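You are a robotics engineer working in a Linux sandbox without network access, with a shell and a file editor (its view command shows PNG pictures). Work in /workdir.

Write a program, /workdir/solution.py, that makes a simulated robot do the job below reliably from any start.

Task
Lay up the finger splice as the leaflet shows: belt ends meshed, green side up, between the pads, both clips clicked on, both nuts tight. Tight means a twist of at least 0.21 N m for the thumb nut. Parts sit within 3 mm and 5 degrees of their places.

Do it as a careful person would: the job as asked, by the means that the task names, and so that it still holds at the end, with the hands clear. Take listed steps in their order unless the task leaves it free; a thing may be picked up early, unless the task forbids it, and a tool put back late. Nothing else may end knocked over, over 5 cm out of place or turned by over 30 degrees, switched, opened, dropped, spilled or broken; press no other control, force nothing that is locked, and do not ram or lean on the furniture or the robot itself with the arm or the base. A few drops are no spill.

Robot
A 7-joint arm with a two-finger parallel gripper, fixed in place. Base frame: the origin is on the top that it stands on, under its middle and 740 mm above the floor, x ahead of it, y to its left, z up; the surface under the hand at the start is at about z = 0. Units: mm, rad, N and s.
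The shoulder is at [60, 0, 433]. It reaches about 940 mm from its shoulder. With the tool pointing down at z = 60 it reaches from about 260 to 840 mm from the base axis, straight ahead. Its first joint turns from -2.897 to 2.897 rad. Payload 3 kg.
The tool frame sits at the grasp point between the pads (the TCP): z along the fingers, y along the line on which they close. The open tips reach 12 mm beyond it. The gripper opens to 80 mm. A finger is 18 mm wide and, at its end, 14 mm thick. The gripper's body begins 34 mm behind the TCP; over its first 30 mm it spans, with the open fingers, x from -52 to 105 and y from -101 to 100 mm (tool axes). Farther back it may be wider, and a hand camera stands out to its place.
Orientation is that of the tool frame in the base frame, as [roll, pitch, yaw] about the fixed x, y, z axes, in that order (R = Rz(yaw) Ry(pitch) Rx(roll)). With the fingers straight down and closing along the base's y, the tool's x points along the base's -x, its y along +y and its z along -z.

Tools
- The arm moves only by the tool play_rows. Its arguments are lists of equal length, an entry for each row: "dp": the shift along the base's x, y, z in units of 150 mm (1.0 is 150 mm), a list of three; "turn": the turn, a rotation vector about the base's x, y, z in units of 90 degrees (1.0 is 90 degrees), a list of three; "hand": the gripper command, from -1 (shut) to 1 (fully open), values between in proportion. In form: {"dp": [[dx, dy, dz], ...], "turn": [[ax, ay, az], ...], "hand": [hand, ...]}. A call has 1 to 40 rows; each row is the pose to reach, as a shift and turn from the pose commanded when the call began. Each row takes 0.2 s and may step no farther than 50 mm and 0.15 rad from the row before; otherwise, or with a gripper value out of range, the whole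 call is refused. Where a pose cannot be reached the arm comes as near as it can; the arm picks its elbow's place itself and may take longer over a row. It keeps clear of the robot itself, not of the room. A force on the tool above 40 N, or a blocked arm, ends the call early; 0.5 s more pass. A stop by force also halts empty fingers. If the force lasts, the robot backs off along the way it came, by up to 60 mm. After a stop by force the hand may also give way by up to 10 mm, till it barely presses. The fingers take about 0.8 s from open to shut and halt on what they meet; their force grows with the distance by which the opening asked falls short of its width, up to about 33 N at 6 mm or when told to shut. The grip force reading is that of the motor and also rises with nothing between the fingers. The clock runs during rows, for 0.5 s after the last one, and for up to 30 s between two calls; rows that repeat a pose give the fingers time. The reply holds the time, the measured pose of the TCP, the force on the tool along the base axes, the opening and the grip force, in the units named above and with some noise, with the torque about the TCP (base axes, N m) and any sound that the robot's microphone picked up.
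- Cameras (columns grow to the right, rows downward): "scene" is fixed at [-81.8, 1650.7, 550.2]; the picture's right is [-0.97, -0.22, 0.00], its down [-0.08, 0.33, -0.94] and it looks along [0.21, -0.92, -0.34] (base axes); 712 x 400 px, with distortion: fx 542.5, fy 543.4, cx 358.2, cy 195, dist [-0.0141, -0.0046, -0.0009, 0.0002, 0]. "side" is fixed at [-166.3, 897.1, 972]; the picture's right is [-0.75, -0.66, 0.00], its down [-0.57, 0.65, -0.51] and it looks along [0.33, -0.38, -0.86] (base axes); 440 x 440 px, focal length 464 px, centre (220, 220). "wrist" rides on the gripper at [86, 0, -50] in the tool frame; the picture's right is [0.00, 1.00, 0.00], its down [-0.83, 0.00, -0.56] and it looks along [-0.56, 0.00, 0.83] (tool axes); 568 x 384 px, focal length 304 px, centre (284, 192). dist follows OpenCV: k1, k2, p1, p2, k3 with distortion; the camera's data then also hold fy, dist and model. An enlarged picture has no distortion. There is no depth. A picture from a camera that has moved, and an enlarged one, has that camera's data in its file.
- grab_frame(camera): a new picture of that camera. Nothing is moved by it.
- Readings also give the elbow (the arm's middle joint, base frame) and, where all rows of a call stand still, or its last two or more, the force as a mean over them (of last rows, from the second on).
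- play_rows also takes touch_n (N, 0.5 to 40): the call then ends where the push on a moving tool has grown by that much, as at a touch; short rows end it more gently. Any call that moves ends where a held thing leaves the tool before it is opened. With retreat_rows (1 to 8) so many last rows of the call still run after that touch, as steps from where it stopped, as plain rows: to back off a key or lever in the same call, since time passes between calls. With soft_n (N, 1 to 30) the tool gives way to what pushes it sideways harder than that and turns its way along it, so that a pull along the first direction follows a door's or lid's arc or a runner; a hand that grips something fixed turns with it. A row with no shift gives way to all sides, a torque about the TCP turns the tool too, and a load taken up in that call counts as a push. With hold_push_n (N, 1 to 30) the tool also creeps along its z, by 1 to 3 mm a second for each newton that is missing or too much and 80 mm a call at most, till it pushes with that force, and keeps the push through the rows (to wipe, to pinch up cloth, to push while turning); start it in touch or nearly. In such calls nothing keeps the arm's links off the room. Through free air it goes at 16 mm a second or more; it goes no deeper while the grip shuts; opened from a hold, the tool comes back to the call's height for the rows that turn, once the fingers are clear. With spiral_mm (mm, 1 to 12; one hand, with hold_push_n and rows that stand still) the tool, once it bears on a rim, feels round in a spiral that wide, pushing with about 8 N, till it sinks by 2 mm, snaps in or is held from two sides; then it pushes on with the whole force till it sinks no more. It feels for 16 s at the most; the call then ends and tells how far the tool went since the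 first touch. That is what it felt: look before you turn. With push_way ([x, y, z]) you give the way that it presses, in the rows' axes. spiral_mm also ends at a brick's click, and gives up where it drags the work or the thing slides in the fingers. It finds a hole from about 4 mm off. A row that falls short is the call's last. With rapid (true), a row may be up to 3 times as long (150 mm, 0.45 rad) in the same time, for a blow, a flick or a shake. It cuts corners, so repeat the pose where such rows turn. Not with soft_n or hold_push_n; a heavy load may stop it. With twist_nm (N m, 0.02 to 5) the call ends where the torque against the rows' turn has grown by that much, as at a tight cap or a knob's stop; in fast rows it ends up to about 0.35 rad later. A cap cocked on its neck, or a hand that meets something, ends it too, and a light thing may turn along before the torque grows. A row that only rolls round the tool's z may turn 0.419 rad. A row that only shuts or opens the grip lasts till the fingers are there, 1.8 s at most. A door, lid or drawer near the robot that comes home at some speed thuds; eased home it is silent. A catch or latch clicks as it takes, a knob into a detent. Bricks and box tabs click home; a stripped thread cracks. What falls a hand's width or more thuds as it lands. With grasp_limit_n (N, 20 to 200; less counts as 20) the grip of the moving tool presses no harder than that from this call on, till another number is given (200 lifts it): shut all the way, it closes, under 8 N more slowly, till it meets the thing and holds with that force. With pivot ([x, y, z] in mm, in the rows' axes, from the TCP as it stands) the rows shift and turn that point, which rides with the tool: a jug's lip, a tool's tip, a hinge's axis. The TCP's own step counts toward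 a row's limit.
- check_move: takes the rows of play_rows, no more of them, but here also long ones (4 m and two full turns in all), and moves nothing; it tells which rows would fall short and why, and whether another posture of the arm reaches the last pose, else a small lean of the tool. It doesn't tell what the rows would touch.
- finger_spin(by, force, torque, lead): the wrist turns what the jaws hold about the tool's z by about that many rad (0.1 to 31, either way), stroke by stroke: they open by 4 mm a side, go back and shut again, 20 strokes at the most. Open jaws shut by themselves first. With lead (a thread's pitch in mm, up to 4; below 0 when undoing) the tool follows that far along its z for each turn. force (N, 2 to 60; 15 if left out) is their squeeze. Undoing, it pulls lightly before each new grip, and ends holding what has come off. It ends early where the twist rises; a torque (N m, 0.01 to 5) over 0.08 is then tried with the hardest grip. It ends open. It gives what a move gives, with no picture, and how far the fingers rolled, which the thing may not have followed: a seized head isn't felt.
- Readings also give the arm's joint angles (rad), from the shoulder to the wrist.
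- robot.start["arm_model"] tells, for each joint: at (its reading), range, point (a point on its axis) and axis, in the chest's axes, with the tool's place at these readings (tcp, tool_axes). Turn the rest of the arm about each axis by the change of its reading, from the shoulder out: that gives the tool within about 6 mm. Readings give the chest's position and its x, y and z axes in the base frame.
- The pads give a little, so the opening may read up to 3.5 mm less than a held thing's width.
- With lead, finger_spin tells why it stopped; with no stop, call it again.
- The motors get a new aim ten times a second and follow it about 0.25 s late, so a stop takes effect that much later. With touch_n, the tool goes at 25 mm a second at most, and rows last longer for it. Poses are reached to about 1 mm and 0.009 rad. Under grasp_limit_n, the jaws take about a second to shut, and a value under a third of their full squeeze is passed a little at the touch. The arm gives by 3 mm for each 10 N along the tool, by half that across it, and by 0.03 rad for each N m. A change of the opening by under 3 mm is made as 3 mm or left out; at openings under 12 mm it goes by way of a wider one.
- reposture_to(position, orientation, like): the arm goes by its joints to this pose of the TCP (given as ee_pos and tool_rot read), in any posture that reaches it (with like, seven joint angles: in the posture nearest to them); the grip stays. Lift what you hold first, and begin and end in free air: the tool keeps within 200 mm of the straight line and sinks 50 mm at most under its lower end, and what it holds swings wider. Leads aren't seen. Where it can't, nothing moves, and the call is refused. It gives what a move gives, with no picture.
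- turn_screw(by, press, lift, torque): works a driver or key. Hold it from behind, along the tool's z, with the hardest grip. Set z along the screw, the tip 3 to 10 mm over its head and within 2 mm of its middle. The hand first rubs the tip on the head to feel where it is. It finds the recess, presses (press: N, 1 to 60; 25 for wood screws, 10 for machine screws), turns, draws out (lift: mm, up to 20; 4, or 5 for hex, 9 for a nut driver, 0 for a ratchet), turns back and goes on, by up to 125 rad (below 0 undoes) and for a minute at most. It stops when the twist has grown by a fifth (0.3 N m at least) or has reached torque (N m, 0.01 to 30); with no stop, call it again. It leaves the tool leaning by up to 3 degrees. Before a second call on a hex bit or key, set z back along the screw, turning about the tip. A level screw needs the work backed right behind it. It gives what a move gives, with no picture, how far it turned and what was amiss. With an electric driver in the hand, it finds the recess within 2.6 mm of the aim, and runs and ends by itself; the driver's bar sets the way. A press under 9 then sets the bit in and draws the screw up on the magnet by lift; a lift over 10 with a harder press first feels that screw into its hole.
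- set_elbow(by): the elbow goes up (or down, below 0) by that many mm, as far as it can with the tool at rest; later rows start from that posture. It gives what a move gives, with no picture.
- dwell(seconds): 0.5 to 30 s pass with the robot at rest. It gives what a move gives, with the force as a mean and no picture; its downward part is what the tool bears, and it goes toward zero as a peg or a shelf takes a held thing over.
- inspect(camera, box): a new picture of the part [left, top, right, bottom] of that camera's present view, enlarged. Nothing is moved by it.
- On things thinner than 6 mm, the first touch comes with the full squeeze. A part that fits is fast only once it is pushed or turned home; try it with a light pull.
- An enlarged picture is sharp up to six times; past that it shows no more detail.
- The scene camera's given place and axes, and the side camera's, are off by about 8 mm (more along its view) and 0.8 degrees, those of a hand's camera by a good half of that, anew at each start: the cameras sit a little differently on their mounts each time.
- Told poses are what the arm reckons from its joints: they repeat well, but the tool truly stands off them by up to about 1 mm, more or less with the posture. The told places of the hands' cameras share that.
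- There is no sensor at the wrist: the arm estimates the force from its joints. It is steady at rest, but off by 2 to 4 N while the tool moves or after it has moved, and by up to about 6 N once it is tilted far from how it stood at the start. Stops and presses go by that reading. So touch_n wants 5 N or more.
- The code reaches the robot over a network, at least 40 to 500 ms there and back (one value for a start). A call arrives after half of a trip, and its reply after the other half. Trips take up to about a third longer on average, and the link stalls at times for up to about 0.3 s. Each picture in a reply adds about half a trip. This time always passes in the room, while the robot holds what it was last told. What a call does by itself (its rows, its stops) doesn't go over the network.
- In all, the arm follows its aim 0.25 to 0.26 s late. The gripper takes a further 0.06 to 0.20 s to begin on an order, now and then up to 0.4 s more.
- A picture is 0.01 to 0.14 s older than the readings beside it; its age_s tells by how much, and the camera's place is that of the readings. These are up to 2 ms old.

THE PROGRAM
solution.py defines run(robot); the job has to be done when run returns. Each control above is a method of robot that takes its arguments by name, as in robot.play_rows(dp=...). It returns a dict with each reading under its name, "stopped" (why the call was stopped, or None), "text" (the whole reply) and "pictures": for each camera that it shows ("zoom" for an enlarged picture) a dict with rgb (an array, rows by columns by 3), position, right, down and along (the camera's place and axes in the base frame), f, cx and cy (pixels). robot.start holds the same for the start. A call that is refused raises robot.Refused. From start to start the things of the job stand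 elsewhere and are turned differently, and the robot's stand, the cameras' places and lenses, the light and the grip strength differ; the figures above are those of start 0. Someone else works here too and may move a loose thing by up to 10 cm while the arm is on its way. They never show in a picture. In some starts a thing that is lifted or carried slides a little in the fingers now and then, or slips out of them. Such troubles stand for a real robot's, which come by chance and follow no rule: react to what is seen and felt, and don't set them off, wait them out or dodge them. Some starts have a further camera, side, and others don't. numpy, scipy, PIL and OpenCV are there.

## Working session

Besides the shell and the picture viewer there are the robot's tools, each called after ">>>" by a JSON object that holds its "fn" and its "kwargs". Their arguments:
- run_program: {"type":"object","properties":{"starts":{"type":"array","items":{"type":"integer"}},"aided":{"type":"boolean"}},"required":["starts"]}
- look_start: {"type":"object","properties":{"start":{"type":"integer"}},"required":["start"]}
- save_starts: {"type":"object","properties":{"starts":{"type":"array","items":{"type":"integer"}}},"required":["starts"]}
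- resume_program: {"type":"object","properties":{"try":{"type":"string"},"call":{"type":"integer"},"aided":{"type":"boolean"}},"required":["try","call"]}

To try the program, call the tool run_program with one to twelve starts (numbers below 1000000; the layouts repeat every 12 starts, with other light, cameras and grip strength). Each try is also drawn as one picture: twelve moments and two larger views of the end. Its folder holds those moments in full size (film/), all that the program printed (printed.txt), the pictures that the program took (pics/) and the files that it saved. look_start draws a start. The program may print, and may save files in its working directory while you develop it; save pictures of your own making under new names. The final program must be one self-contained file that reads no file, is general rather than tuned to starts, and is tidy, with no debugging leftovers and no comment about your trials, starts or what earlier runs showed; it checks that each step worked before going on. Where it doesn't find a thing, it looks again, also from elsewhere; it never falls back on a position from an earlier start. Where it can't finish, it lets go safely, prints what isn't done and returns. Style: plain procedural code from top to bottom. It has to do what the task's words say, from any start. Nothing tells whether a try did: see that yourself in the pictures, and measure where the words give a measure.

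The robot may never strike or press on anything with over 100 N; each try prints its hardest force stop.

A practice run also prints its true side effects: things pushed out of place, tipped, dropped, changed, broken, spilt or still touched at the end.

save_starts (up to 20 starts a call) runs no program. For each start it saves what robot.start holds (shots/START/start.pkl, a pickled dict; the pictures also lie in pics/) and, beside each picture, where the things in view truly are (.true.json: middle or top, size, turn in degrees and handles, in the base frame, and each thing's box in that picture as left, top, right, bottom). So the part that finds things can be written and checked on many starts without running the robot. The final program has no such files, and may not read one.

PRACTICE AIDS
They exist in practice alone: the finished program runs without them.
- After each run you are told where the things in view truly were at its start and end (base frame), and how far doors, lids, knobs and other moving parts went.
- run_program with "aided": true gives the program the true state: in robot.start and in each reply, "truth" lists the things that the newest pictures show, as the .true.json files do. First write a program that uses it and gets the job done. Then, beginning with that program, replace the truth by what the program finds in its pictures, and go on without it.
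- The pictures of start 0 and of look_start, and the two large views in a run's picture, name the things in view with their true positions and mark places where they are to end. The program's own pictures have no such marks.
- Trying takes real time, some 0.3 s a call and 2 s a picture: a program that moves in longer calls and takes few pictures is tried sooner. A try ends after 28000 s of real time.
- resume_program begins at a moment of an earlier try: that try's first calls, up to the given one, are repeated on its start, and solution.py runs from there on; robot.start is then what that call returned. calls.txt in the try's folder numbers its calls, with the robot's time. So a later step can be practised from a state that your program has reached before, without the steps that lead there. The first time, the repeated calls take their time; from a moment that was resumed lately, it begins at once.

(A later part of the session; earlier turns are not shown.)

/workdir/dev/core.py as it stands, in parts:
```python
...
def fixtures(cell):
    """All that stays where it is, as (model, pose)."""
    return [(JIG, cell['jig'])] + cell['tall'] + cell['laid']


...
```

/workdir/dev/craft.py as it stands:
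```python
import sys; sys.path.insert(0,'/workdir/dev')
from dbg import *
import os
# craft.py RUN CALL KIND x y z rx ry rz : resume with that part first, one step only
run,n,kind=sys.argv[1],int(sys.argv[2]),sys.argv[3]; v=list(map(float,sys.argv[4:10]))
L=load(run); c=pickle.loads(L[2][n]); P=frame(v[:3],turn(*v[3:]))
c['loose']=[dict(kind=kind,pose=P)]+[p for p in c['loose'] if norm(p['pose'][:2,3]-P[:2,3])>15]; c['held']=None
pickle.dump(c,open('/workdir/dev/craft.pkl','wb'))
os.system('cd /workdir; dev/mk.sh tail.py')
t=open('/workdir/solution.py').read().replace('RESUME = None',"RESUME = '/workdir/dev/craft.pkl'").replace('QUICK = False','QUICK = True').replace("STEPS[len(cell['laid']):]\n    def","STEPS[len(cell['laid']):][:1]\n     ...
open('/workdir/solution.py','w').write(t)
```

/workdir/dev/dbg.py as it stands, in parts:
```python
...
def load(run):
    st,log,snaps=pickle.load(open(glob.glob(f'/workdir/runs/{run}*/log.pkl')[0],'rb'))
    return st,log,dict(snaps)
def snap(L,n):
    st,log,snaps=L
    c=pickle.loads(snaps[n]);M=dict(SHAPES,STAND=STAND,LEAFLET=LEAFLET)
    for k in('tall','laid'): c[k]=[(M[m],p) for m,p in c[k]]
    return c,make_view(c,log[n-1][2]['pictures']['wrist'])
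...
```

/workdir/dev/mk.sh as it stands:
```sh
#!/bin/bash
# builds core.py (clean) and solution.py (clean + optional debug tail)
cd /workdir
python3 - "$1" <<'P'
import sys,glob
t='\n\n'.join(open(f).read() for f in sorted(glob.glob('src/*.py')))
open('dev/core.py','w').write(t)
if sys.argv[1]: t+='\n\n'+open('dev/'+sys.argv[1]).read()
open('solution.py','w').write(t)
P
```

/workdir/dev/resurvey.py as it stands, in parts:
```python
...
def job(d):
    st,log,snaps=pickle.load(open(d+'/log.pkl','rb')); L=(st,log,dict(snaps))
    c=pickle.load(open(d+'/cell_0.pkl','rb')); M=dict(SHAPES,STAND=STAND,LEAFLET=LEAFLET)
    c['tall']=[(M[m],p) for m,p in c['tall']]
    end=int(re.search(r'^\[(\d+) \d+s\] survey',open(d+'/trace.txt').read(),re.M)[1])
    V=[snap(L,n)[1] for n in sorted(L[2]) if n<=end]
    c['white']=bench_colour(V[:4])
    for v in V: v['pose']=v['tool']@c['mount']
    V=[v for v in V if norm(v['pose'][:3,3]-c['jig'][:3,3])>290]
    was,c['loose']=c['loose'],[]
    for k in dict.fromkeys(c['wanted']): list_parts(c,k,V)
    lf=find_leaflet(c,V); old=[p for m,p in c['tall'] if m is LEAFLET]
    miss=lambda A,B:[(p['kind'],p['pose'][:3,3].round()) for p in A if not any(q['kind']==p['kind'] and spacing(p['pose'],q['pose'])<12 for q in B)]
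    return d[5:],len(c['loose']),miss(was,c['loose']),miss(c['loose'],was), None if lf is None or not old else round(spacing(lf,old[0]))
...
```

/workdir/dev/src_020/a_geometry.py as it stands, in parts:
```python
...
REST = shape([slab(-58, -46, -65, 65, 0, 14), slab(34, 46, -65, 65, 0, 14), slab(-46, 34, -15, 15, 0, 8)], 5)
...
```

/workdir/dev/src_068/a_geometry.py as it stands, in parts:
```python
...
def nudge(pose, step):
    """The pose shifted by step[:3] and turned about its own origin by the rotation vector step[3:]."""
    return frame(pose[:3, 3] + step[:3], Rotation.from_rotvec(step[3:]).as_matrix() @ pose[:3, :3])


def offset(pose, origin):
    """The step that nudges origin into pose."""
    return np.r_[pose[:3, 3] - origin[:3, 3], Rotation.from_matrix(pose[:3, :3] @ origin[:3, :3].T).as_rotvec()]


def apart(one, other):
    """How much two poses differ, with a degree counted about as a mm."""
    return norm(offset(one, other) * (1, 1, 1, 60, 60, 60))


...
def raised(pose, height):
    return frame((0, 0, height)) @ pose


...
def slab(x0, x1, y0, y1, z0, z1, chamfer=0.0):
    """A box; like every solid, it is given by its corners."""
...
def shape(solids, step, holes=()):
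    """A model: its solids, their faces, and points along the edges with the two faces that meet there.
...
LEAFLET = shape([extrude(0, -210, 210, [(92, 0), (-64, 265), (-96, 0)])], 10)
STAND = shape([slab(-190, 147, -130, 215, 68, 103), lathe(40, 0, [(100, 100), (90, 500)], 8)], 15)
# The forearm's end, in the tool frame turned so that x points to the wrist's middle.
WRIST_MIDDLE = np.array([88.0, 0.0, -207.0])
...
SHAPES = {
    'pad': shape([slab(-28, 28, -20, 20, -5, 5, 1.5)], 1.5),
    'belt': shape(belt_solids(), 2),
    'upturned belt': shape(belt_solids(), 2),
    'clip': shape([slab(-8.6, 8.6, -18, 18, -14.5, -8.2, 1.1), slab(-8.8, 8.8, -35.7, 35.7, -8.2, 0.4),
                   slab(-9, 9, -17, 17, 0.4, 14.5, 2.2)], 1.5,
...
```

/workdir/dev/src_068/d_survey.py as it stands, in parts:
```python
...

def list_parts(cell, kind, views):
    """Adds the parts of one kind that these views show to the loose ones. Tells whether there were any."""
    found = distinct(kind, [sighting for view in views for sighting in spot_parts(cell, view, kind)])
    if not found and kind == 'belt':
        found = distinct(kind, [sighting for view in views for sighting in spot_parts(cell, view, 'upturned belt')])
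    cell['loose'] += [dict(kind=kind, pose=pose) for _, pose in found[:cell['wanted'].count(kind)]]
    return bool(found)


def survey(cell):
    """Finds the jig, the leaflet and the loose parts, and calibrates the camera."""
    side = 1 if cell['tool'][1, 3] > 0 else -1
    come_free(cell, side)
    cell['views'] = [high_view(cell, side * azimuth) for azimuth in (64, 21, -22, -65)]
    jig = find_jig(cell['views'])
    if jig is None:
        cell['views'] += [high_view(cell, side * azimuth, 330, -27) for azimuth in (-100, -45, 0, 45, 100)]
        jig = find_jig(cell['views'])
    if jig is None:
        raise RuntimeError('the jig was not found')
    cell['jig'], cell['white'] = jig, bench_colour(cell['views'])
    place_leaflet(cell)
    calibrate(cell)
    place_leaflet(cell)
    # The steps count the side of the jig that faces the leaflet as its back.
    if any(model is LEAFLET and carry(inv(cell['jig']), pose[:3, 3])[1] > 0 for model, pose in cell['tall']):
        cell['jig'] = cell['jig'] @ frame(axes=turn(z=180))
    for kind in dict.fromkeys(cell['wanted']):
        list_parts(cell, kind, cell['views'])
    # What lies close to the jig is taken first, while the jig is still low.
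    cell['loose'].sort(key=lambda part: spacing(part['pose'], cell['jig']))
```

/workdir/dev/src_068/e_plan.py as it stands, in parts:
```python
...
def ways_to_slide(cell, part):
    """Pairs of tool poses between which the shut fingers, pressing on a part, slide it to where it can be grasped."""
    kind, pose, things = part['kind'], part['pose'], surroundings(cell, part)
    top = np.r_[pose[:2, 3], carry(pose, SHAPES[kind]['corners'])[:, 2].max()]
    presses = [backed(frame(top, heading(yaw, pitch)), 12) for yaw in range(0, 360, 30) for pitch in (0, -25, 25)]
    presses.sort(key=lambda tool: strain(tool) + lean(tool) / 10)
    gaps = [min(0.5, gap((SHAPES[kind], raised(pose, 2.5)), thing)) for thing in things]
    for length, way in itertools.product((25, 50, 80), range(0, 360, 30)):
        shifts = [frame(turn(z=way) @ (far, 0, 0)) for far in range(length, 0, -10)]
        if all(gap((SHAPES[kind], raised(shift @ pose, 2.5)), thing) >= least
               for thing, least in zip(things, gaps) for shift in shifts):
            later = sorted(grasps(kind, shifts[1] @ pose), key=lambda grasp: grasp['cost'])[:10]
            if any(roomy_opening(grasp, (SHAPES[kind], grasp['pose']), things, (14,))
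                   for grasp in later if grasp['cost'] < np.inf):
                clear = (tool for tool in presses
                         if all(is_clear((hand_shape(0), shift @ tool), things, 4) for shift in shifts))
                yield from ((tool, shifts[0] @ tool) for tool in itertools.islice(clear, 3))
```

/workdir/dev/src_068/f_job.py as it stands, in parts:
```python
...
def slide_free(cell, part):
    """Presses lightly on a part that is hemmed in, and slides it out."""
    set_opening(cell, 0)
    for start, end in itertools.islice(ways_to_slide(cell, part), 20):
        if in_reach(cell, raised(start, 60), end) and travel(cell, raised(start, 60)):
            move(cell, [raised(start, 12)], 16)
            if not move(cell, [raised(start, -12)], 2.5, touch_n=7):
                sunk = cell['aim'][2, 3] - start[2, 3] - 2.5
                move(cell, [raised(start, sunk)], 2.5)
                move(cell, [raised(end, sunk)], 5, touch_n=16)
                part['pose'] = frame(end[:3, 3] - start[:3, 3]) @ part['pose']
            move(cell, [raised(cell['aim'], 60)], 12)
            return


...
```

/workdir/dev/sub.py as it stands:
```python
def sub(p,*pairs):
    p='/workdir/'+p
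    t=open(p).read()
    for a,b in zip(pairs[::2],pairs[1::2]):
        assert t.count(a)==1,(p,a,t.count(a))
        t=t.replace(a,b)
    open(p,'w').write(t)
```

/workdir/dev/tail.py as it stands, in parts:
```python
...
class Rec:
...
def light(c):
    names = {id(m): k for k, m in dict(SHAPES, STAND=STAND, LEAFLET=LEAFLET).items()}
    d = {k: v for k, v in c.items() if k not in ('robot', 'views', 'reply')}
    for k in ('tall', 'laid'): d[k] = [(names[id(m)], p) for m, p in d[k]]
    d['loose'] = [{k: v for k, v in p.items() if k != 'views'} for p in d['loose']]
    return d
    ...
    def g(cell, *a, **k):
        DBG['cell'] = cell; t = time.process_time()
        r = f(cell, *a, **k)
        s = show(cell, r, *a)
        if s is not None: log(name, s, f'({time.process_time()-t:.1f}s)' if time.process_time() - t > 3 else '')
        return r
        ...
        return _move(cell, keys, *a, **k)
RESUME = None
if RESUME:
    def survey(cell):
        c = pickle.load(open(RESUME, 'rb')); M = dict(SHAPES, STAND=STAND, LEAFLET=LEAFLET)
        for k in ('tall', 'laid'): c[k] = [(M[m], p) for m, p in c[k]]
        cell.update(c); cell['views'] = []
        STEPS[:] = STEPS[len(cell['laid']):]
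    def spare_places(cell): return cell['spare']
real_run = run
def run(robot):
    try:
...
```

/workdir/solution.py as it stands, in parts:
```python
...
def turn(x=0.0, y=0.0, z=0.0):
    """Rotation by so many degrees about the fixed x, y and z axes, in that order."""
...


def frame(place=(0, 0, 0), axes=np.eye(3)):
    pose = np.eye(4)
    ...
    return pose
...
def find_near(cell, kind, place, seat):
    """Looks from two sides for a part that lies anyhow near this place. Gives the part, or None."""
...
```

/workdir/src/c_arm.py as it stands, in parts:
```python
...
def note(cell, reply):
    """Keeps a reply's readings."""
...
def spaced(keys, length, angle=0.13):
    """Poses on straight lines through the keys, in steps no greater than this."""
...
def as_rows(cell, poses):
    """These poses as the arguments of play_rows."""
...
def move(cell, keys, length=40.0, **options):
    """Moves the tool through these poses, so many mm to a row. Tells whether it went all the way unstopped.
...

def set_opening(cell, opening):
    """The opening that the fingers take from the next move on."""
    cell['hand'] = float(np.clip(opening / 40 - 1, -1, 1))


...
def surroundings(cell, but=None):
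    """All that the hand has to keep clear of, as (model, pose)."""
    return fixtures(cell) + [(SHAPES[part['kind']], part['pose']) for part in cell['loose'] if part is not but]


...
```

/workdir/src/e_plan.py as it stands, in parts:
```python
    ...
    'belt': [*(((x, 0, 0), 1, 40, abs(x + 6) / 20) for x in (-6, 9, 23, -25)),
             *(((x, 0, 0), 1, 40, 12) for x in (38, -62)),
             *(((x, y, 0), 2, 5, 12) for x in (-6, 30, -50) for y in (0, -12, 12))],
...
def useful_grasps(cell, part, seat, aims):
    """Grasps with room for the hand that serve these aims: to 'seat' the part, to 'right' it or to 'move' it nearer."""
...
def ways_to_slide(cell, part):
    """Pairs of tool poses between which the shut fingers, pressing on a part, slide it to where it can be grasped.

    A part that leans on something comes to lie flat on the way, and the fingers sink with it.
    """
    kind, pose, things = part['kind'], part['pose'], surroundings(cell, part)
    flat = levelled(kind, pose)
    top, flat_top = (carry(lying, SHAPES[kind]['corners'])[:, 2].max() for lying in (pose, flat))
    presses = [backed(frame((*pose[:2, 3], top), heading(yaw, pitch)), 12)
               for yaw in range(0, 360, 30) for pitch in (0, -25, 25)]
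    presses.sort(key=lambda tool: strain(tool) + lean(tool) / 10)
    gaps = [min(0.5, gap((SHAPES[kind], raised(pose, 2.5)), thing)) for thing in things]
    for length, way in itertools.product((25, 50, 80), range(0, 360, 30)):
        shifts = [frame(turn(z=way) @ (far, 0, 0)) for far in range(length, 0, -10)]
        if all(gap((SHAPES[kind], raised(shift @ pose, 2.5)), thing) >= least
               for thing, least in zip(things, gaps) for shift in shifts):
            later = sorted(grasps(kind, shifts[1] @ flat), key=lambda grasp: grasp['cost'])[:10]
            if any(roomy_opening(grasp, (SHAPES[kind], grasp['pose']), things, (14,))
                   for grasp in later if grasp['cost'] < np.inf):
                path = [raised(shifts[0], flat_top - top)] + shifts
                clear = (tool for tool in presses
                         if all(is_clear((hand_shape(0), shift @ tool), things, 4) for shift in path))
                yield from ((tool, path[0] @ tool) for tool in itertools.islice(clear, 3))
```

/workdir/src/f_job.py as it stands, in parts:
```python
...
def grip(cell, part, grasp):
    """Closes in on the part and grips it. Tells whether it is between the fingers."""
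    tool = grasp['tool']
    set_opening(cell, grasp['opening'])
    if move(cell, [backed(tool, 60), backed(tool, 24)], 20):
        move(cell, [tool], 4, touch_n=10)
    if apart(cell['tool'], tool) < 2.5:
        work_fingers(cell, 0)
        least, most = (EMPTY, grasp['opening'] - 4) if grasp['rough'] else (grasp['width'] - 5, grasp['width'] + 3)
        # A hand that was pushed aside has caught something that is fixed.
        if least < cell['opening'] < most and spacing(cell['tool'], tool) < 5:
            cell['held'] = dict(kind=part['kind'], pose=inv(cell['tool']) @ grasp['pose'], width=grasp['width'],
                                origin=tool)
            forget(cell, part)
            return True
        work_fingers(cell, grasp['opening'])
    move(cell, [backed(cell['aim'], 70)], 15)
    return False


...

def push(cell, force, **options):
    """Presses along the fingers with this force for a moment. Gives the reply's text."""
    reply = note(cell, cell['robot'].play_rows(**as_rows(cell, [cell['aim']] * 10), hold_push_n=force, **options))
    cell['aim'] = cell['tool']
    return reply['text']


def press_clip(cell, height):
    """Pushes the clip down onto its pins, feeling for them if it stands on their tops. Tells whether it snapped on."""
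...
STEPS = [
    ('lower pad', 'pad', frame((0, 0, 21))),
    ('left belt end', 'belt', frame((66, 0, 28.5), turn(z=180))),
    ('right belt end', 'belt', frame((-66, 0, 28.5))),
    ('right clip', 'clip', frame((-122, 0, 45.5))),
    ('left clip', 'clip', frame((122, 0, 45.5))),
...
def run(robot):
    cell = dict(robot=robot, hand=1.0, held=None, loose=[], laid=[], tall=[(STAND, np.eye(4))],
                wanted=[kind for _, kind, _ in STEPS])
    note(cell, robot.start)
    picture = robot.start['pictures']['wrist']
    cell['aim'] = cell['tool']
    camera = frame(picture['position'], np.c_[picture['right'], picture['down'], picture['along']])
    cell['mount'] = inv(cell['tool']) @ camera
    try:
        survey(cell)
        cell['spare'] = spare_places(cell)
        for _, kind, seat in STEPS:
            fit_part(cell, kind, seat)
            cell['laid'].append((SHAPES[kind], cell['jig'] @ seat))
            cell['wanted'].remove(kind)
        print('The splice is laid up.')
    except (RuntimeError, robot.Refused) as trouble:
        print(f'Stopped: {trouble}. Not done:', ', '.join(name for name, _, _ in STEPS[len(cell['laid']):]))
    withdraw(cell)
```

```bash
cd /workdir; cp dev/src_068/c_arm.py dev/src_068/f_job.py src/; cat > /tmp/e3.py <<'E'
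import sys; sys.path.insert(0,'/workdir/dev')
from sub import sub
sub('src/a_geometry.py',
'''# The forearm's end,''',
'''# The rails of the belt rest, about the middle between the two belt ends that lie on it.
BELT_REST = shape([slab(x - 5, x + 5, -65, 65, -16.5, -2.5) for x in (-56, 38)], 5)
# The forearm's end,''')
sub('src/c_arm.py',
'''    return fixtures(cell) + [(SHAPES[part['kind']], part['pose']) for part in cell['loose'] if part is not but]
''',
'''    loose = [(SHAPES[part['kind']], part['pose']) for part in cell['loose'] if part is not but]
    return fixtures(cell) + cell['low'] + loose
''',
'''def set_opening(cell, opening):''',
'''def push(cell, force, goal=None, **options):
    """Presses along the fingers with this force for a moment, and then on the way to a goal. Gives the reply's text."""
    poses = [cell['aim']] * 10 + ([] if goal is None else spaced([cell['aim'], goal], 3))
    reply = note(cell, cell['robot'].play_rows(**as_rows(cell, poses), hold_push_n=force, **options))
    cell['aim'] = cell['tool']
    return reply['text']


def set_opening(cell, opening):''')
sub('src/d_survey.py',
'''def list_parts(''',
'''def place_belt_rest(cell):
    belts = [part['pose'] for part in cell['loose'] if part['kind'] == 'belt']
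    if len(belts) == 2 and abs(apart(*belts) - 74) < 5:
        cell['low'] = [(BELT_REST, nudge(belts[0], offset(belts[1], belts[0]) / 2))]


def list_parts(''',
'''    # What lies close''','''    place_belt_rest(cell)
    # What lies close''')
sub('src/e_plan.py',
'''for x in (38, -62)),''','''for x in (38, -62, 60, -74)),''')
sub('src/f_job.py',
'''    """Presses lightly on a part that is hemmed in, and slides it out."""''',
'''    """Slides a part that is hemmed in out under a light press; a firm one would jam it."""''',
'''                sunk = cell['aim'][2, 3] - start[2, 3] - 2.5
                move(cell, [raised(start, sunk)], 2.5)
                move(cell, [raised(end, sunk)], 5, touch_n=16)
''',
'''                push(cell, 5, raised(end, cell['aim'][2, 3] - start[2, 3]), touch_n=20)
''',
'''def push(cell, force, **options):
    """Presses along the fingers with this force for a moment. Gives the reply's text."""
    reply = note(cell, cell['robot'].play_rows(**as_rows(cell, [cell['aim']] * 10), hold_push_n=force, **options))
    cell['aim'] = cell['tool']
    return reply['text']


''','',
'''laid=[], tall=[(STAND, np.eye(4))],''','''laid=[], low=[], tall=[(STAND, np.eye(4))],''')
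sub('src/e_plan.py',
'''                path = [raised(shifts[0], flat_top - top)] + shifts
''',
'''                path = shifts + [raised(shifts[0], flat_top - top)]
''',
'''(tool, path[0] @ tool)''','''(tool, shifts[0] @ tool)''')
sub('dev/tail.py',
'''dict(SHAPES, STAND=STAND, LEAFLET=LEAFLET).items()''','''dict(SHAPES, STAND=STAND, LEAFLET=LEAFLET, REST=BELT_REST).items()''',
'''    for k in ('tall', 'laid'): d[k]''','''    for k in ('tall', 'laid', 'low'): d[k]''',
'''M = dict(SHAPES, STAND=STAND, LEAFLET=LEAFLET)
        for k in ('tall', 'laid'): c[k] = [(M[m], p) for m, p in c[k]]''','''M = dict(SHAPES, STAND=STAND, LEAFLET=LEAFLET, REST=BELT_REST)
        for k in ('tall', 'laid', 'low'): c[k] = [(M[m], p) for m, p in c.get(k, [])]''')
sub('dev/dbg.py',
'''M=dict(SHAPES,STAND=STAND,LEAFLET=LEAFLET)
    for k in('tall','laid'): c[k]=[(M[m],p) for m,p in c[k]]''','''M=dict(SHAPES,STAND=STAND,LEAFLET=LEAFLET,REST=BELT_REST)
    for k in('tall','laid','low'): c[k]=[(M[m],p) for m,p in c.get(k,[])]''')
sub('dev/craft.py',
'''pickle.dump(c,open''','''if 'low' not in c:
    c0=pickle.load(open(glob.glob(f'/workdir/runs/{run}*/cell_0.pkl')[0],'rb')); c0['low']=[]; place_belt_rest(c0); c['low']=[('REST',p) for _,p in c0['low']]
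pickle.dump(c,open''')
E
python3 /tmp/e3.py; dev/mk.sh tail.py; cat > /tmp/t4.py <<'E'
import sys; sys.path.insert(0,'/workdir/dev')
from dbg import *
from multiprocessing import Pool
M=dict(SHAPES,STAND=STAND,LEAFLET=LEAFLET)
def one(d):
    out=[]
    c0=pickle.load(open(d+'/cell_0.pkl','rb')); c0['low']=[]; place_belt_rest(c0)
    for k in range(9):
        try: c=pickle.load(open(d+f'/cell_{k}.pkl','rb'))
        except Exception: break
        for key in('tall','laid'): c[key]=[(M[m],p) for m,p in c[key]]
        _,kind,seat=STEPS[k]
        part=next((p for p in c['loose'] if p['kind']==kind),None)
        if part is None: continue
        res=[]
        for low in ([],c0['low']):
            c['low']=low
            res.append([(round(g['cost'],1),g['opening']) for g in itertools.islice(useful_grasps(c,part,seat,('seat','right')),8 if kind=='belt' else 2)])
        if res[0]!=res[1]: out.append(f'{d[-13:]} {k} {kind} {res[0]} -> {res[1]}'.replace('np.float64',''))
    return (len(c0['low']),out)
with Pool(6) as p:
    for n,o in p.imap(one,sorted(glob.glob('/workdir/runs/066_*')+glob.glob('/workdir/runs/050_*'))):
        print(n,*o,sep='\n   ',end=' | ' if not o else '\n')
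E
nproc; time OMP_NUM_THREADS=1 python3 /tmp/t4.py
```

```text
2
1 | 1 | 1 | 1
   /050_start151 1 belt [((0.8), 62), ((1.1), 62), ((1.2), 62), ((1.2), 62), ((1.2), 62), ((1.4), 62), ((1.5), 62), ((1.5), 62)] -> [((0.8), 62), ((1.1), 62), ((1.2), 62), ((1.2), 62), ((1.2), 62), ((1.4), 48), ((1.5), 62), ((1.5), 62)]
1
   /050_start152 1 belt [((1.0), 62), ((1.2), 62), ((1.3), 62), ((1.6), 62), ((1.7), 62), ((1.8), 62), ((1.9), 62), ((2.0), 62)] -> [((1.0), 62), ((1.2), 62), ((1.3), 62), ((1.6), 62), ((1.7), 62), ((1.9), 45), ((2.0), 62), ((2.3), 48)]
   /050_start152 2 belt [((2.4), 62), ((2.7), 62), ((3.1), 62), ((3.2), 62), ((3.3), 62), ((3.4), 62), ((4.0), 62), ((4.6), 62)] -> [((2.4), 62), ((2.7), 48), ((3.1), 62), ((3.2), 62), ((3.3), 45), ((3.4), 62), ((4.0), 62), ((4.6), 62)]
1
   /050_start153 2 belt [((0.3), 62), ((0.4), 62), ((0.8), 62), ((0.8), 62), ((1.2), 62), ((1.2), 62), ((1.4), 62), ((1.6), 62)] -> [((0.3), 62), ((0.4), 62), ((0.8), 62), ((0.8), 62), ((1.2), 62), ((1.2), 62), ((1.6), 62), ((1.6), 62)]
1 | 1 | 1
   066_start1209 2 belt [((0.4), 62), ((0.5), 62), ((0.8), 62), ((0.8), 62), ((1.2), 62), ((1.2), 62), ((1.4), 62), ((1.6), 62)] -> [((0.4), 62), ((0.5), 62), ((0.8), 62), ((0.8), 62), ((1.2), 62), ((1.2), 62), ((1.6), 62), ((1.7), 62)]
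1
   066_start1225 2 belt [((3.5), 62), ((4.5), 62), ((4.5), 62), ((5.5), 62), ((6.5), 62), ((8.2), 62), ((9.1), 62), ((9.2), 62)] -> [((3.5), 62), ((4.5), 48), ((4.5), 62), ((5.5), 62), ((6.5), 62), ((8.2), 62), ((9.1), 62), ((9.2), 62)]
1 | 1 | 1
   066_start1284 2 belt [((0.8), 62), ((1.2), 62), ((1.2), 62), ((1.4), 62), ((1.6), 62), ((1.7), 62), ((1.7), 62), ((1.9), 62)] -> [((0.8), 62), ((1.2), 62), ((1.2), 62), ((1.6), 62), ((1.7), 62), ((1.7), 62), ((2.0), 62), ((2.2), 62)]
1 | 1 | 1 | 1 | 1
   066_start1344 2 belt [((0.8), 62), ((1.2), 62), ((1.2), 62), ((1.4), 62), ((1.6), 62), ((1.6), 62), ((1.7), 62), ((1.9), 62)] -> [((0.8), 62), ((1.2), 62), ((1.2), 62), ((1.4), 48), ((1.6), 62), ((1.6), 62), ((1.7), 62), ((1.9), 62)]
1
   066_start1351 1 belt [((0.8), 62), ((1.1), 62), ((1.2), 62), ((1.2), 62), ((1.2), 62), ((1.4), 62), ((1.5), 62), ((1.5), 62)] -> [((0.8), 62), ((1.1), 62), ((1.2), 62), ((1.2), 62), ((1.2), 62), ((1.4), 45), ((1.5), 62), ((1.5), 62)]
0 | 
real	0m47.295s
user	1m30.827s
sys	0m0.174s
```

```bash
cd /workdir; python3 dev/craft.py 066_start1307 73 belt 632 -248 40 0 0 -89.7
```

```text
(no output)
```

>>> {"fn": "resume_program", "kwargs": {"try": "066_start1307", "call": 73}}

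```text
start 1307: the program ran to its end; ended at 333 s after 92 calls; force stops 0; side effects: none; picture: runs/073_start1307/film.png
truly, at the start (base frame, mm): fingered belt end middle [758.0, -187.0, 17.0], turned 177.0 degrees; silicone pad middle [219.0, -228.0, 5.0], turned 107.0 degrees; fingered belt end middle [754.0, -261.0, 17.0], turned 177.0 degrees; silicone pad middle [64.0, -331.0, 5.0], turned 171.0 degrees; pressure plate middle [271.0, -24.0, 6.0], turned -109.0 degrees; hold-down clip middle [674.0, -435.0, 14.0], turned 167.0 degrees; thumb nut middle [233.0, -297.0, 9.0], turned 177.0 degrees; hold-down clip middle [767.0, -414.0, 9.0], turned 30.0 degrees; thumb nut middle [5.0, -230.0, 9.0], turned -7.0 degrees
truly, at the end (base frame, mm): fingered belt end middle [384.0, -230.0, 29.0], turned 0.0 degrees; silicone pad middle [450.0, -230.0, 21.0], turned -180.0 degrees; fingered belt end middle [517.0, -230.0, 29.0], turned -180.0 degrees; silicone pad middle [64.0, -331.0, 5.0], turned 171.0 degrees; pressure plate middle [271.0, -24.0, 6.0], turned -109.0 degrees; hold-down clip middle [674.0, -435.0, 14.0], turned 167.0 degrees; thumb nut middle [233.0, -297.0, 9.0], turned 177.0 degrees; hold-down clip middle [767.0, -414.0, 9.0], turned 30.0 degrees; thumb nut middle [5.0, -230.0, 9.0], turned -7.0 degrees; leaflet middle [378.0, -494.0, 133.0], turned -170.0 degrees; belt rest middle [765.0, -225.0, 7.0], turned 177.0 degrees
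The splice is laid up.
```

```bash
cd /workdir; cut -c1-220 runs/072*/trace.txt | head -40
```

```text
cut: 'runs/072*/trace.txt': No such file or directory
```

```bash
cd /workdir; cut -c1-220 runs/073*/trace.txt | head -40
```

```text
[0 0s] STEP 2 belt
[1 0s] choose_grasp belt polar [621.06 -22.93  46.     0.     0.   -66.77] w 40 open 45 cost 0.0 final True 
[3 151s] look_again True [ 629.2 -249.     2.5][ -0.    0.  -89.5] 
[4 151s] choose_grasp belt polar [648.04 -28.48  13.21   0.02   0.01 -61.06] w 40 open 62 cost 12.0 final False 
[6 156s] look_again True [ 628.9 -246.9    2.4][ -0.    0.  -88.9] 
[11 168s] grip False opening 61.7 held  
[40 230s] find_near belt near [ 628.9  -246.88    2.45] -> [ 627.6 -247.6   18.2][-89.6   0.9 -89.3] in jig [177.7 -18.7  18.3][-89.5   1.  -89.4] off [334.03  33.33] (10.2s)
[41 230s] choose_grasp belt polar [616.74 -23.09  34.8    0.97  -0.06 -66.17] w 5 open 13 cost 12.0 final False 
[44 248s] look_again True [ 629.6 -248.4   20.8][-89.5   0.5 -88.8] 
[45 248s] choose_grasp belt polar [618.84 -23.07  37.33   0.67  -0.24 -65.74] w 5 open 19 cost 12.0 final False 
[47 250s] look_again True [ 629.4 -248.2   20.5][-90.1   0.4 -88.7] 
[50 256s] grip True opening 4.3 held [-5.8  0.3 16.7][ 90.   -0.1 180. ] 
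[57 273s] set_down [469.6 -44.6   3. ][-0.   0.  30.3] 
[59 279s] tidy_arm done 
[60 279s] choose_grasp belt polar [407.23  -6.72  13.2   -0.    -0.    37.06] w 40 open 62 cost 0.0 final True 
[62 283s] look_again True [477.6 -58.9   2.5][-0.   0.  29.7] 
[63 283s] choose_grasp belt polar [417.02  -8.53  13.22  -0.01   0.    38.22] w 40 open 62 cost 0.0 final True 
[65 286s] look_again True [477.6 -58.9   2.6][-0.   0.  29.6] 
[68 293s] grip True opening 38.8 held [-5.8 -0.1 10.6][ 180.    -0.  -179.9] 
[70 295s] check_hold True [-6.3  0.2 10.7][ 179.9   -0.  -179.9] sup 0.90 
[74 301s] check_hold True [-6.2  0.2 10.7][ 179.9   -0.1 -179.9] sup 0.85 
[75 305s]   ! play_rows stopped in row 14: TOUCH [-0.7, -1.4, 0.1]
[75 305s] lower belt 3.0 [ 0.47 -0.29  2.95 -0.04 -0.32  0.09] 
[80 311s] check_hold True [-6.1  0.2 10.4][179.8   1.7 180. ] sup 0.87 
[81 315s]   ! play_rows stopped in row 14: TOUCH [-1.6, -2.1, 2.8]
[81 315s] lower belt 3.3 [-0.08 -0.13  3.26 -0.17 -0.73  0.2 ] 
[86 320s] check_hold True [-6.1  0.2 10.1][179.9   3.1 180. ] sup 0.82 
[87 324s] lower belt 0.5 [ 0.05 -0.21  0.46 -0.03 -0.1   0.08] 
[91 330s] is_seated True 
[91 330s] fit_part =========== belt done (20.6s)
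```

```bash
cd /workdir; cat > /tmp/e4.py <<'E'
import sys; sys.path.insert(0,'/workdir/dev')
from sub import sub
sub('dev/tail.py',
'''        STEPS[:] = STEPS[len(cell['laid']):]
''','''        STEPS[:] = STEPS[len(cell['laid']):]
        if NEAR:
            p = cell['loose'].pop(0); cell['loose'].insert(0, find_near(cell, p['kind'], p['pose'][:3, 3], STEPS[0][2]))
''','RESUME = None\n','RESUME = None\nNEAR = False\n')
E
python3 /tmp/e4.py; python3 dev/craft.py 066_start1307 73 belt 632 -248 40 0 0 -89.7; sed -i 's/^NEAR = False/NEAR = True/' solution.py
```

```text
(no output)
```

>>> {"fn": "resume_program", "kwargs": {"try": "066_start1307", "call": 73}}

```text
start 1307: the program ran to its end; ended at 954 s after 376 calls; force stops 0; side effects: none; picture: runs/074_start1307/film.png
truly, at the start (base frame, mm): fingered belt end middle [758.0, -187.0, 17.0], turned 177.0 degrees; silicone pad middle [219.0, -228.0, 5.0], turned 107.0 degrees; fingered belt end middle [754.0, -261.0, 17.0], turned 177.0 degrees; silicone pad middle [64.0, -331.0, 5.0], turned 171.0 degrees; pressure plate middle [271.0, -24.0, 6.0], turned -109.0 degrees; hold-down clip middle [674.0, -435.0, 14.0], turned 167.0 degrees; thumb nut middle [233.0, -297.0, 9.0], turned 177.0 degrees; hold-down clip middle [767.0, -414.0, 9.0], turned 30.0 degrees; thumb nut middle [5.0, -230.0, 9.0], turned -7.0 degrees
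truly, at the end (base frame, mm): fingered belt end middle [384.0, -230.0, 28.0], turned 0.0 degrees; silicone pad middle [450.0, -230.0, 21.0], turned 180.0 degrees; fingered belt end middle [516.0, -230.0, 28.0], turned -180.0 degrees; silicone pad middle [450.0, -230.0, 36.0], turned 180.0 degrees; pressure plate middle [451.0, -230.0, 47.0], turned 0.0 degrees; hold-down clip middle [328.0, -230.0, 46.0], turned -180.0 degrees; thumb nut middle [450.0, -278.0, 69.0], turned 174.0 degrees; hold-down clip middle [572.0, -230.0, 46.0], turned -180.0 degrees; thumb nut middle [450.0, -182.0, 69.0], turned -160.0 degrees; leaflet middle [378.0, -494.0, 133.0], turned -170.0 degrees; belt rest middle [765.0, -225.0, 7.0], turned 177.0 degrees
The belt slipped out of the fingers; looking for it.
The clip slipped out of the fingers; looking for it.
The pad slipped out of the fingers; looking for it.
The pad slipped out of the fingers; looking for it.
The pad slipped out of the fingers; looking for it.
The nut slipped out of the fingers; looking for it.
The splice is laid up.
```

```bash
cd /workdir; cut -c1-220 runs/074*/trace.txt | head -20; sed -i 's/for x in (38, -62, 60, -74))/for x in (38, -62))/' solution.py
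```

```text
[8 168s] find_near belt near [ 632. -248.   40.] -> [ 631.7 -248.4   14.1][-36.8  -0.  -89.7] in jig [181.9 -19.5  14.2][-36.8   0.1 -89.9] off [346.52  26.75] (18.6s)
[8 168s] STEP 2 belt
[9 168s] choose_grasp belt polar [649.88 -28.33  13.2   -0.     0.   -61.37] w 40 open 80 cost 13.0 final False (4.0s)
[12 190s] look_again True [ 631.6 -248.5   14.2][-36.9  -0.  -89.8] 
[15 196s] grip True opening 4.7 held [60.1 -0.2 10.5][-179.8    0.   180. ] 
[18 206s]   ! play_rows stopped in row 19: the held thing left the tool; the commanded pose is now the measured one [-2.0, -1.3, 0.5]
[35 243s] find_near belt near [538.3 -38.8  59.3] -> [509.3 -69.6  18. ][-90.8  -0.3   5.4] in jig [ 60.1 159.6  18.4][-90.7  -0.3   5.2] off [227.3   33.26] (11.0s)
[36 243s] choose_grasp belt polar [448.84  -8.99  22.48  -0.68  -0.44  14.4 ] w 5 open 27 cost 12.0 final False 
[38 257s] look_again True [509.6 -69.2  18.9][-90.7   0.2   5.2] 
[41 263s] grip True opening 4.7 held [-6.4  0.2  4.8][ 90.1  -0.  179.8] 
[48 278s] set_down [468.8 -43.8   2.6][ 0. -0. 60.] 
[50 286s] tidy_arm done 
[51 286s] choose_grasp belt polar [408.73  -6.88  13.2    0.     0.    66.87] w 40 open 62 cost 0.0 final True 
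[53 290s] look_again True [484.5 -53.4   2.5][-0. -0. 59.] 
[54 290s] choose_grasp belt polar [425.43  -7.91  13.22   0.02  -0.01  66.9 ] w 40 open 62 cost 0.0 final True 
[56 293s] look_again True [484.4 -53.5   2.6][-0. -0. 59.] 
[59 299s] grip True opening 38.8 held [-6.2 -0.  10.3][179.8   0.  180. ] 
[61 301s] check_hold True [-6.8  0.2 10.3][ 179.8    0.  -179.9] sup 0.89 
[65 308s] check_hold True [-6.7  0.2 10.3][ 179.8   -0.  -179.9] sup 0.85 
[66 312s] lower belt 0.4 [ 0.09  0.06  0.44 -0.   -0.08  0.09] 
```

>>> {"fn": "resume_program", "kwargs": {"try": "066_start1307", "call": 73}}

```text
start 1307: the program ran to its end; ended at 919 s after 356 calls; force stops 0; side effects: none; picture: runs/075_start1307/film.png
truly, at the start (base frame, mm): fingered belt end middle [758.0, -187.0, 17.0], turned 177.0 degrees; silicone pad middle [219.0, -228.0, 5.0], turned 107.0 degrees; fingered belt end middle [754.0, -261.0, 17.0], turned 177.0 degrees; silicone pad middle [64.0, -331.0, 5.0], turned 171.0 degrees; pressure plate middle [271.0, -24.0, 6.0], turned -109.0 degrees; hold-down clip middle [674.0, -435.0, 14.0], turned 167.0 degrees; thumb nut middle [233.0, -297.0, 9.0], turned 177.0 degrees; hold-down clip middle [767.0, -414.0, 9.0], turned 30.0 degrees; thumb nut middle [5.0, -230.0, 9.0], turned -7.0 degrees
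truly, at the end (base frame, mm): fingered belt end middle [385.0, -230.0, 28.0], turned 0.0 degrees; silicone pad middle [450.0, -230.0, 21.0], turned -180.0 degrees; fingered belt end middle [516.0, -230.0, 28.0], turned -180.0 degrees; silicone pad middle [450.0, -230.0, 36.0], turned 0.0 degrees; pressure plate middle [451.0, -230.0, 47.0], turned 0.0 degrees; hold-down clip middle [328.0, -230.0, 46.0], turned 0.0 degrees; thumb nut middle [450.0, -278.0, 69.0], turned 174.0 degrees; hold-down clip middle [572.0, -230.0, 46.0], turned 0.0 degrees; thumb nut middle [450.0, -182.0, 69.0], turned -161.0 degrees; leaflet middle [378.0, -494.0, 133.0], turned -170.0 degrees; belt rest middle [765.0, -225.0, 7.0], turned 177.0 degrees
The belt slipped out of the fingers; looking for it.
The belt slipped out of the fingers; looking for it.
The nut slipped out of the fingers; looking for it.
The splice is laid up.
```

```bash
cd /workdir; cut -c1-220 runs/075*/trace.txt | head -40
```

```text
[4 152s] find_near belt near [ 632. -248.   40.] -> [ 632.2 -248.4   11.5][-36.4   0.7 -89.5] in jig [182.4 -19.6  11.6][-36.4   0.8 -89.7] off [346.79  29.73] (4.6s)
[4 152s] STEP 2 belt
[4 152s] choose_grasp belt None (16.6s)
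[8 181s]   ! play_rows stopped in row 10: TOUCH [-1.1, -2.5, 2.0]
[10 191s] slide_free [ 672.2 -179.2   11.5][-36.4   0.7 -89.5] tool [ 672.2 -179.    74.3][-179.9   -0.1  180. ] 
[14 196s] find_near belt near [ 672.24 -179.16   11.53] -> [ 653.3 -229.8    2.3][ -0.    0.  -89.6] in jig [203.5  -1.    2.4][  0.    0.1 -89.8] off [372.81  26.13] (5.1s)
[15 196s] choose_grasp belt polar [616.18 -15.81  13.2   -0.    -0.    76.16] w 40 open 80 cost 19.0 final False (13.6s)
[17 220s] look_again True [ 653.3 -229.7    2.6][ -0.    0.  -89.7] 
[20 226s] grip True opening 48.4 held [ 55.7 -29.2  10.9][179.7  -0.1 -28.9] 
[23 231s]   ! play_rows stopped in row 5: the held thing left the tool; the commanded pose is now the measured one [-1.5, -2.6, -1.8]
[31 249s] find_near belt near [ 618.8 -117.8   79.4] -> [ 640.7 -200.3   10.7][153.   -0.2 -87.5] in jig [191.   28.5  10.9][153.   -0.1 -87.7] off [374.37  31.8 ] (7.5s)
[32 249s] choose_grasp belt polar [594.35 -13.46  13.2    0.    -0.   105.93] w 40 open 80 cost 13.0 final False 
[34 259s] look_again True [ 640.4 -200.4   11.2][153.    0.2 -87.3] 
[37 264s]   ! play_rows stopped in row 3: the held thing left the tool; the commanded pose is now the measured one [-1.9, -2.0, 0.3]
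[37 264s] grip True opening 4.7 held [61.9 -0.2 11.7][ 0.1  0.  -0.2] 
[44 282s] set_down [468.8 -43.9   2.6][180.    0.  -27.4] (3.7s)
[45 282s] choose_grasp belt polar [422.89  -6.75  15.68  18.32  48.67 -20.63] w 40 open 62 cost 5.1 final False 
[48 291s] look_again False [468.8 -43.9   2.6][180.    0.  -27.4] 
[73 345s] find_near belt near [468.82 -43.94   2.61] -> [470.1 -39.4  21.4][105.6  -1.4 -28.5] in jig [ 21.  189.9  21.9][105.7  -1.3 -28.7] off [273.74  31.33] (8.0s)
[74 345s] choose_grasp belt polar [405.93  -5.31  25.63  13.83  -7.4  156.98] w 5 open 27 cost 12.0 final False 
[76 355s] look_again True [471.8 -40.3  20.3][103.7   0.1 -27.7] 
[77 355s] choose_grasp belt polar [407.79  -5.41  24.66  12.71  -5.16 157.67] w 5 open 27 cost 12.0 final False 
[79 358s] look_again True [471.4 -40.9  20.2][101.6   0.2 -27.5] 
[82 364s] grip True opening 4.3 held [5.8 0.5 4.2][-90.2  -0.1   0.2] 
[87 376s]   ! play_rows stopped in row 7: TOUCH [-2.9, -1.9, 3.4]
[89 380s] set_down [469.  -44.3   3. ][  -0.     0.  -150.3] 
[90 380s] choose_grasp belt polar [416.26  -5.7   13.2    0.     0.    35.42] w 40 open 62 cost 0.0 final True 
[92 383s] look_again True [478.1 -61.    2.5][   0.    -0.1 -150.4] 
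[93 383s] choose_grasp belt polar [427.29  -7.8   13.33  -0.07   0.07  37.37] w 40 open 62 cost 0.0 final True 
[95 386s] look_again True [478.4 -60.9   2.6][  -0.    -0.1 -150.4] 
[98 392s] grip True opening 38.8 held [ 6.4 -0.2 10.7][179.9   0.   -0.2] 
[100 394s] check_hold True [ 6.3  0.2 10.6][179.9   0.   -0. ] sup 1.00 
[102 399s]   ! play_rows stopped in row 18: the held thing left the tool; the commanded pose is now the measured one [-0.4, -0.3, 0.5]
[106 407s] find_near belt near [ 432.3 -165.    99.8] -> [ 528.3 -179.8   22.2][-179.   -15.7  -89.4] in jig [78.7 49.4 22.4][-179.   -15.6  -89.6] off [283.81  32.78] (4.3s)
[107 407s] choose_grasp belt polar [515.18 -24.61  48.13  16.01   6.62 115.57] w 40 open 48 cost 14.8 final False 
[109 418s] look_again True [ 526.8 -180.    24.5][-179.7  -16.5  -90.1] 
[114 429s] grip False opening 48.4 held  
[118 437s] find_near belt near [ 526.79 -180.03   24.53] -> [ 525.4 -123.1   11.7][-177.2   -7.7  -90.2] in jig [ 76.  106.1  12. ][-177.2   -7.6  -90.4] off [316.46  33.26] (4.5s)
[119 437s] choose_grasp belt polar [468.35  -7.03  18.85 -37.14  -7.09  96.26] w 40 open 62 cost 14.5 final False 
[121 448s] look_again True [ 525.4 -123.5   12. ][-177.9   -7.4  -90.2] 
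```

```bash
cd /workdir; cat > /tmp/e5.py <<'E'
import sys; sys.path.insert(0,'/workdir/dev')
from sub import sub
sub('src/f_job.py',
'''            cell['held'] = dict(kind=part['kind'], pose=inv(cell['tool']) @ grasp['pose'], width=grasp['width'],
                                origin=tool)
''',
'''            pose, width = grasp['pose'], grasp['width']
            if part['kind'] == 'belt' and width > 8 > cell['opening']:
                # The fingers have stood a leaning belt on its edge.
                roll = np.copysign(90, part['pose'][2, 1] * pose[2, 2])
                pose, width = raised(pose @ frame(axes=turn(x=roll)), 17.5), 5
            cell['held'] = dict(kind=part['kind'], pose=inv(cell['tool']) @ pose, width=width, origin=tool)
''')
sub('dev/craft.py','''"STEPS[len(cell['laid']):]\\n    def","STEPS[len(cell['laid']):][:1]\\n    def"''','''"STEPS[len(cell['laid']):]\\n        if NEAR","STEPS[len(cell['laid']):][:1]\\n        if NEAR"''')
E
python3 /tmp/e5.py; python3 dev/craft.py 066_start1307 73 belt 632 -248 40 0 0 -89.7; sed -i 's/^NEAR = False/NEAR = True/' solution.py; grep -n "STEPS\[:\]" solution.py; grep -B4 "slide_free" runs/055_start16[356]/trace.txt | grep find_near | cut -c1-200
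```

```text
1749:        STEPS[:] = STEPS[len(cell['laid']):][:1]
runs/055_start163/trace.txt-[371 742s] find_near nut near [314.3 351.2  89.1] -> [323.9 349.6  12. ][   0.    46.7 -120.4] in jig [-101.1  -94.1   12.5][  0.1  46.6 149.5] off [110.23  62.99] 
runs/055_start165/trace.txt-[391 830s] find_near plate near [ 403.  -330.4   99.9] -> [ 408.1 -330.1    5.4][-180.     0.   -93.1] in jig [-42.1 -99.9   5.5][179.9   0.2 -93.2] off [199.99  41.46] (34
runs/055_start166/trace.txt-[389 799s] find_near plate near [512.6  50.7  99.9] -> [519.1  52.9   6. ][-180.     0.   141.4] in jig [-45.3 -99.3   6.4][-179.9   -0.2   96.3] off [179.17  40.61] (25.7s
```

>>> {"fn": "resume_program", "kwargs": {"try": "066_start1307", "call": 73}}

```text
start 1307: the program ran to its end; ended at 246 s after 52 calls; force stops 0; side effects: none; picture: runs/076_start1307/film.png
truly, at the start (base frame, mm): fingered belt end middle [758.0, -187.0, 17.0], turned 177.0 degrees; silicone pad middle [219.0, -228.0, 5.0], turned 107.0 degrees; fingered belt end middle [754.0, -261.0, 17.0], turned 177.0 degrees; silicone pad middle [64.0, -331.0, 5.0], turned 171.0 degrees; pressure plate middle [271.0, -24.0, 6.0], turned -109.0 degrees; hold-down clip middle [674.0, -435.0, 14.0], turned 167.0 degrees; thumb nut middle [233.0, -297.0, 9.0], turned 177.0 degrees; hold-down clip middle [767.0, -414.0, 9.0], turned 30.0 degrees; thumb nut middle [5.0, -230.0, 9.0], turned -7.0 degrees
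truly, at the end (base frame, mm): fingered belt end middle [384.0, -230.0, 29.0], turned 0.0 degrees; silicone pad middle [450.0, -230.0, 21.0], turned -180.0 degrees; fingered belt end middle [517.0, -230.0, 29.0], turned -180.0 degrees; silicone pad middle [64.0, -331.0, 5.0], turned 171.0 degrees; pressure plate middle [271.0, -24.0, 6.0], turned -109.0 degrees; hold-down clip middle [674.0, -435.0, 14.0], turned 167.0 degrees; thumb nut middle [233.0, -297.0, 9.0], turned 177.0 degrees; hold-down clip middle [767.0, -414.0, 9.0], turned 30.0 degrees; thumb nut middle [5.0, -230.0, 9.0], turned -7.0 degrees; leaflet middle [378.0, -494.0, 133.0], turned -170.0 degrees; belt rest middle [765.0, -225.0, 7.0], turned 177.0 degrees
The splice is laid up.
```

```bash
cd /workdir; cut -c1-220 runs/076*/trace.txt | head -20
```

```text
[4 152s] find_near belt near [ 632. -248.   40.] -> [ 632.2 -248.4   11.6][-36.4   0.5 -89.5] in jig [182.4 -19.5  11.7][-36.4   0.6 -89.7] off [346.85  29.5 ] (5.1s)
[4 152s] STEP 2 belt
[5 152s] choose_grasp belt polar [650.6  -28.3   13.2    0.    -0.   -61.08] w 40 open 80 cost 13.0 final False 
[7 164s] look_again True [ 631.7 -248.3   13. ][-36.6  -0.3 -89.8] 
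[10 171s] grip True opening 4.7 held [60.3  0.  -5.6][  90.1   -0.  -179.8] 
[17 188s] set_down [469.4 -44.4   6.8][-0.   0.  29.9] 
[19 194s] tidy_arm done 
[20 194s] choose_grasp belt polar [406.96  -6.69  13.2   -0.    -0.    36.63] w 40 open 62 cost 0.0 final True 
[22 198s] look_again True [482.7 -59.9   2.6][-0.  0. 30.] 
[23 198s] choose_grasp belt polar [422.24  -8.56  13.24  -0.03   0.    38.53] w 40 open 62 cost 0.0 final True 
[25 201s] look_again True [482.7 -59.8   2.6][ 0.  0. 30.] 
[28 207s] grip True opening 38.8 held [-6.2 -0.1 10.4][-179.8    0.1 -180. ] 
[30 209s] check_hold True [-6.5  0.2 10.4][-179.8    0.  -180. ] sup 1.00 
[34 216s] check_hold True [-6.5  0.2 10.4][-179.8    0.  -180. ] sup 0.85 
[35 219s]   ! play_rows stopped in row 14: TOUCH [-0.4, -1.1, 1.0]
[35 219s] lower belt 2.9 [ 0.39  0.18  2.85  0.12 -0.79 -0.04] 
[40 225s] check_hold True [-6.5  0.2 10.2][179.9   1.4 180. ] sup 0.98 
[41 229s]   ! play_rows stopped in row 13: TOUCH [-2.6, -2.0, 0.1]
[41 229s] lower belt 3.5 [ 0.02  0.01  3.5  -0.11 -0.56  0.01] 
[46 234s] check_hold True [-6.4  0.2  9.9][179.9   2.6 180. ] sup 0.82 
```

```bash
cd /workdir; for r in runs/066_* runs/050_* runs/055_*; do echo -n "${r: -9}: "; grep -h "lower belt" $r/trace.txt | awk '{printf "%s ", $5}'; echo; done | paste - - - ; python3 dev/craft.py 055_start165 391 plate 408 -330 6 180 0 -93;  sed -i 's/^NEAR = False/NEAR = True/' solution.py; sed -n 389,392p runs/055_start165/calls.txt
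```

```text
start1209: 0.0 0.3 	start1225: 0.3 0.2 	start1266: 0.3 0.5 
start1271: -0.1 0.3 	start1284: 0.2 -0.1 	start1307: 0.1 0.6 
start1318: 0.1 -0.1 	start1322: -0.1 3.7 2.8 0.2 	start1336: 0.2 0.4 
start1344: 0.3 0.3 	start1351: 0.3 0.1 	start1353: 0.3 0.3 
_start148: 0.1 0.1 	_start149: 0.2 -0.1 	_start150: -0.1 0.8 
_start151: 0.2 0.2 	_start152: 0.2 	_start153: 0.2 0.2 
_start154: 0.5 	_start155: 0.0 0.3 	_start156: 0.1 0.4 
_start157: 0.2 	_start158: 0.1 0.2 	_start159: 2.4 0.4 -0.0 
_start160: 0.1 -0.4 	_start161: 0.0 2.0 -0.0 	_start162: -0.1 0.6 
_start163: 0.1 4.1 0.2 	_start164: 0.3 -0.1 	_start165: 4.1 6.5 3.7 0.6 0.2 
_start166: 4.1 0.8 0.5 	_start167: 0.4 0.5 	
389 827.5 s grab_frame
390 830.3 s play_rows
391 830.6 s grab_frame
392 861.0 s check_move
```

>>> {"fn": "resume_program", "kwargs": {"try": "055_start165", "call": 391}}

```text
start 165: the program ran to its end; ended at 949 s after 32 calls; force stops 0; side effects: none; picture: runs/077_start165/film.png
truly, at the start (base frame, mm): fingered belt end middle [757.0, -105.0, 17.0], turned -146.0 degrees; silicone pad middle [230.0, -246.0, 5.0], turned -151.0 degrees; fingered belt end middle [799.0, -166.0, 17.0], turned -146.0 degrees; silicone pad middle [144.0, -150.0, 5.0], turned -54.0 degrees; pressure plate middle [374.0, -372.0, 6.0], turned -110.0 degrees; hold-down clip middle [687.0, -305.0, 14.0], turned -158.0 degrees; thumb nut middle [152.0, -337.0, 9.0], turned -151.0 degrees; hold-down clip middle [714.0, -389.0, 9.0], turned 61.0 degrees; thumb nut middle [119.0, -271.0, 9.0], turned -162.0 degrees; leaflet middle [428.0, -561.0, 133.0], turned 175.0 degrees
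truly, at the end (base frame, mm): fingered belt end middle [517.0, -230.0, 28.0], turned -180.0 degrees; silicone pad middle [450.0, -230.0, 21.0], turned 1.0 degrees; fingered belt end middle [384.0, -230.0, 28.0], turned 0.0 degrees; silicone pad middle [451.0, -230.0, 36.0], turned 179.0 degrees; pressure plate middle [450.0, -230.0, 47.0], turned 0.0 degrees; hold-down clip middle [328.0, -230.0, 46.0], turned 0.0 degrees; thumb nut middle [152.0, -337.0, 9.0], turned -151.0 degrees; hold-down clip middle [572.0, -230.0, 46.0], turned -180.0 degrees; thumb nut middle [119.0, -271.0, 9.0], turned -162.0 degrees; leaflet middle [428.0, -561.0, 133.0], turned 175.0 degrees; belt rest middle [785.0, -131.0, 7.0], turned -146.0 degrees
The splice is laid up.
```

```bash
cd /workdir; cut -c1-220 runs/077*/trace.txt | head -12; python3 dev/craft.py 055_start163 371 nut 324 349.6 12 0 46 -120;  sed -i 's/^NEAR = False/NEAR = True/' solution.py
```

```text
[4 836s] find_near plate near [ 408. -330.    6.] -> [ 408.3 -330.6    5.1][-180.     0.   -93.1] in jig [ -41.9 -100.5    5.2][179.9   0.2 -93.2] off [200.47  41.83] (21.8s)
[4 836s] STEP 6 plate
[4 836s] choose_grasp plate None (19.8s)
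[8 874s]   ! play_rows stopped in row 7: TOUCH [2.3, 1.4, 1.5]
[10 881s] slide_free [ 408.3 -355.6    5.1][-180.     0.   -93.1] tool [ 408.1 -355.6   81.8][ 180.    -0.1 -179.9] 
[14 887s] find_near plate near [ 408.33 -355.62    5.07] -> [ 409.6 -352.8    5.9][-180.     0.   -94.1] in jig [ -40.6 -122.6    5.9][179.9   0.2 -94.2] off [219.52  40.99] (28.1s)
[15 887s] choose_grasp plate polar [496.67 -45.25  14.56   0.     0.    41.12] w 50 open 72 cost 0.0 final True 
[17 919s] look_again True [ 409.8 -352.9    5.7][-180.     0.   -94.2] 
[20 926s] grip True opening 49.7 held [-0.   0.5  7.8][  0.    0.2 -90.1] 
[22 928s] check_hold True [-0.1  0.2  7.7][ -0.    0.2 -90.1] sup 0.60 
[26 935s] check_hold True [-0.4  0.1  7.7][ -0.2   0.2 -89.9] sup 0.82 
[27 940s] lower plate 0.1 [-0.2   0.09  0.11 -0.08 -0.02  0.02] 
```

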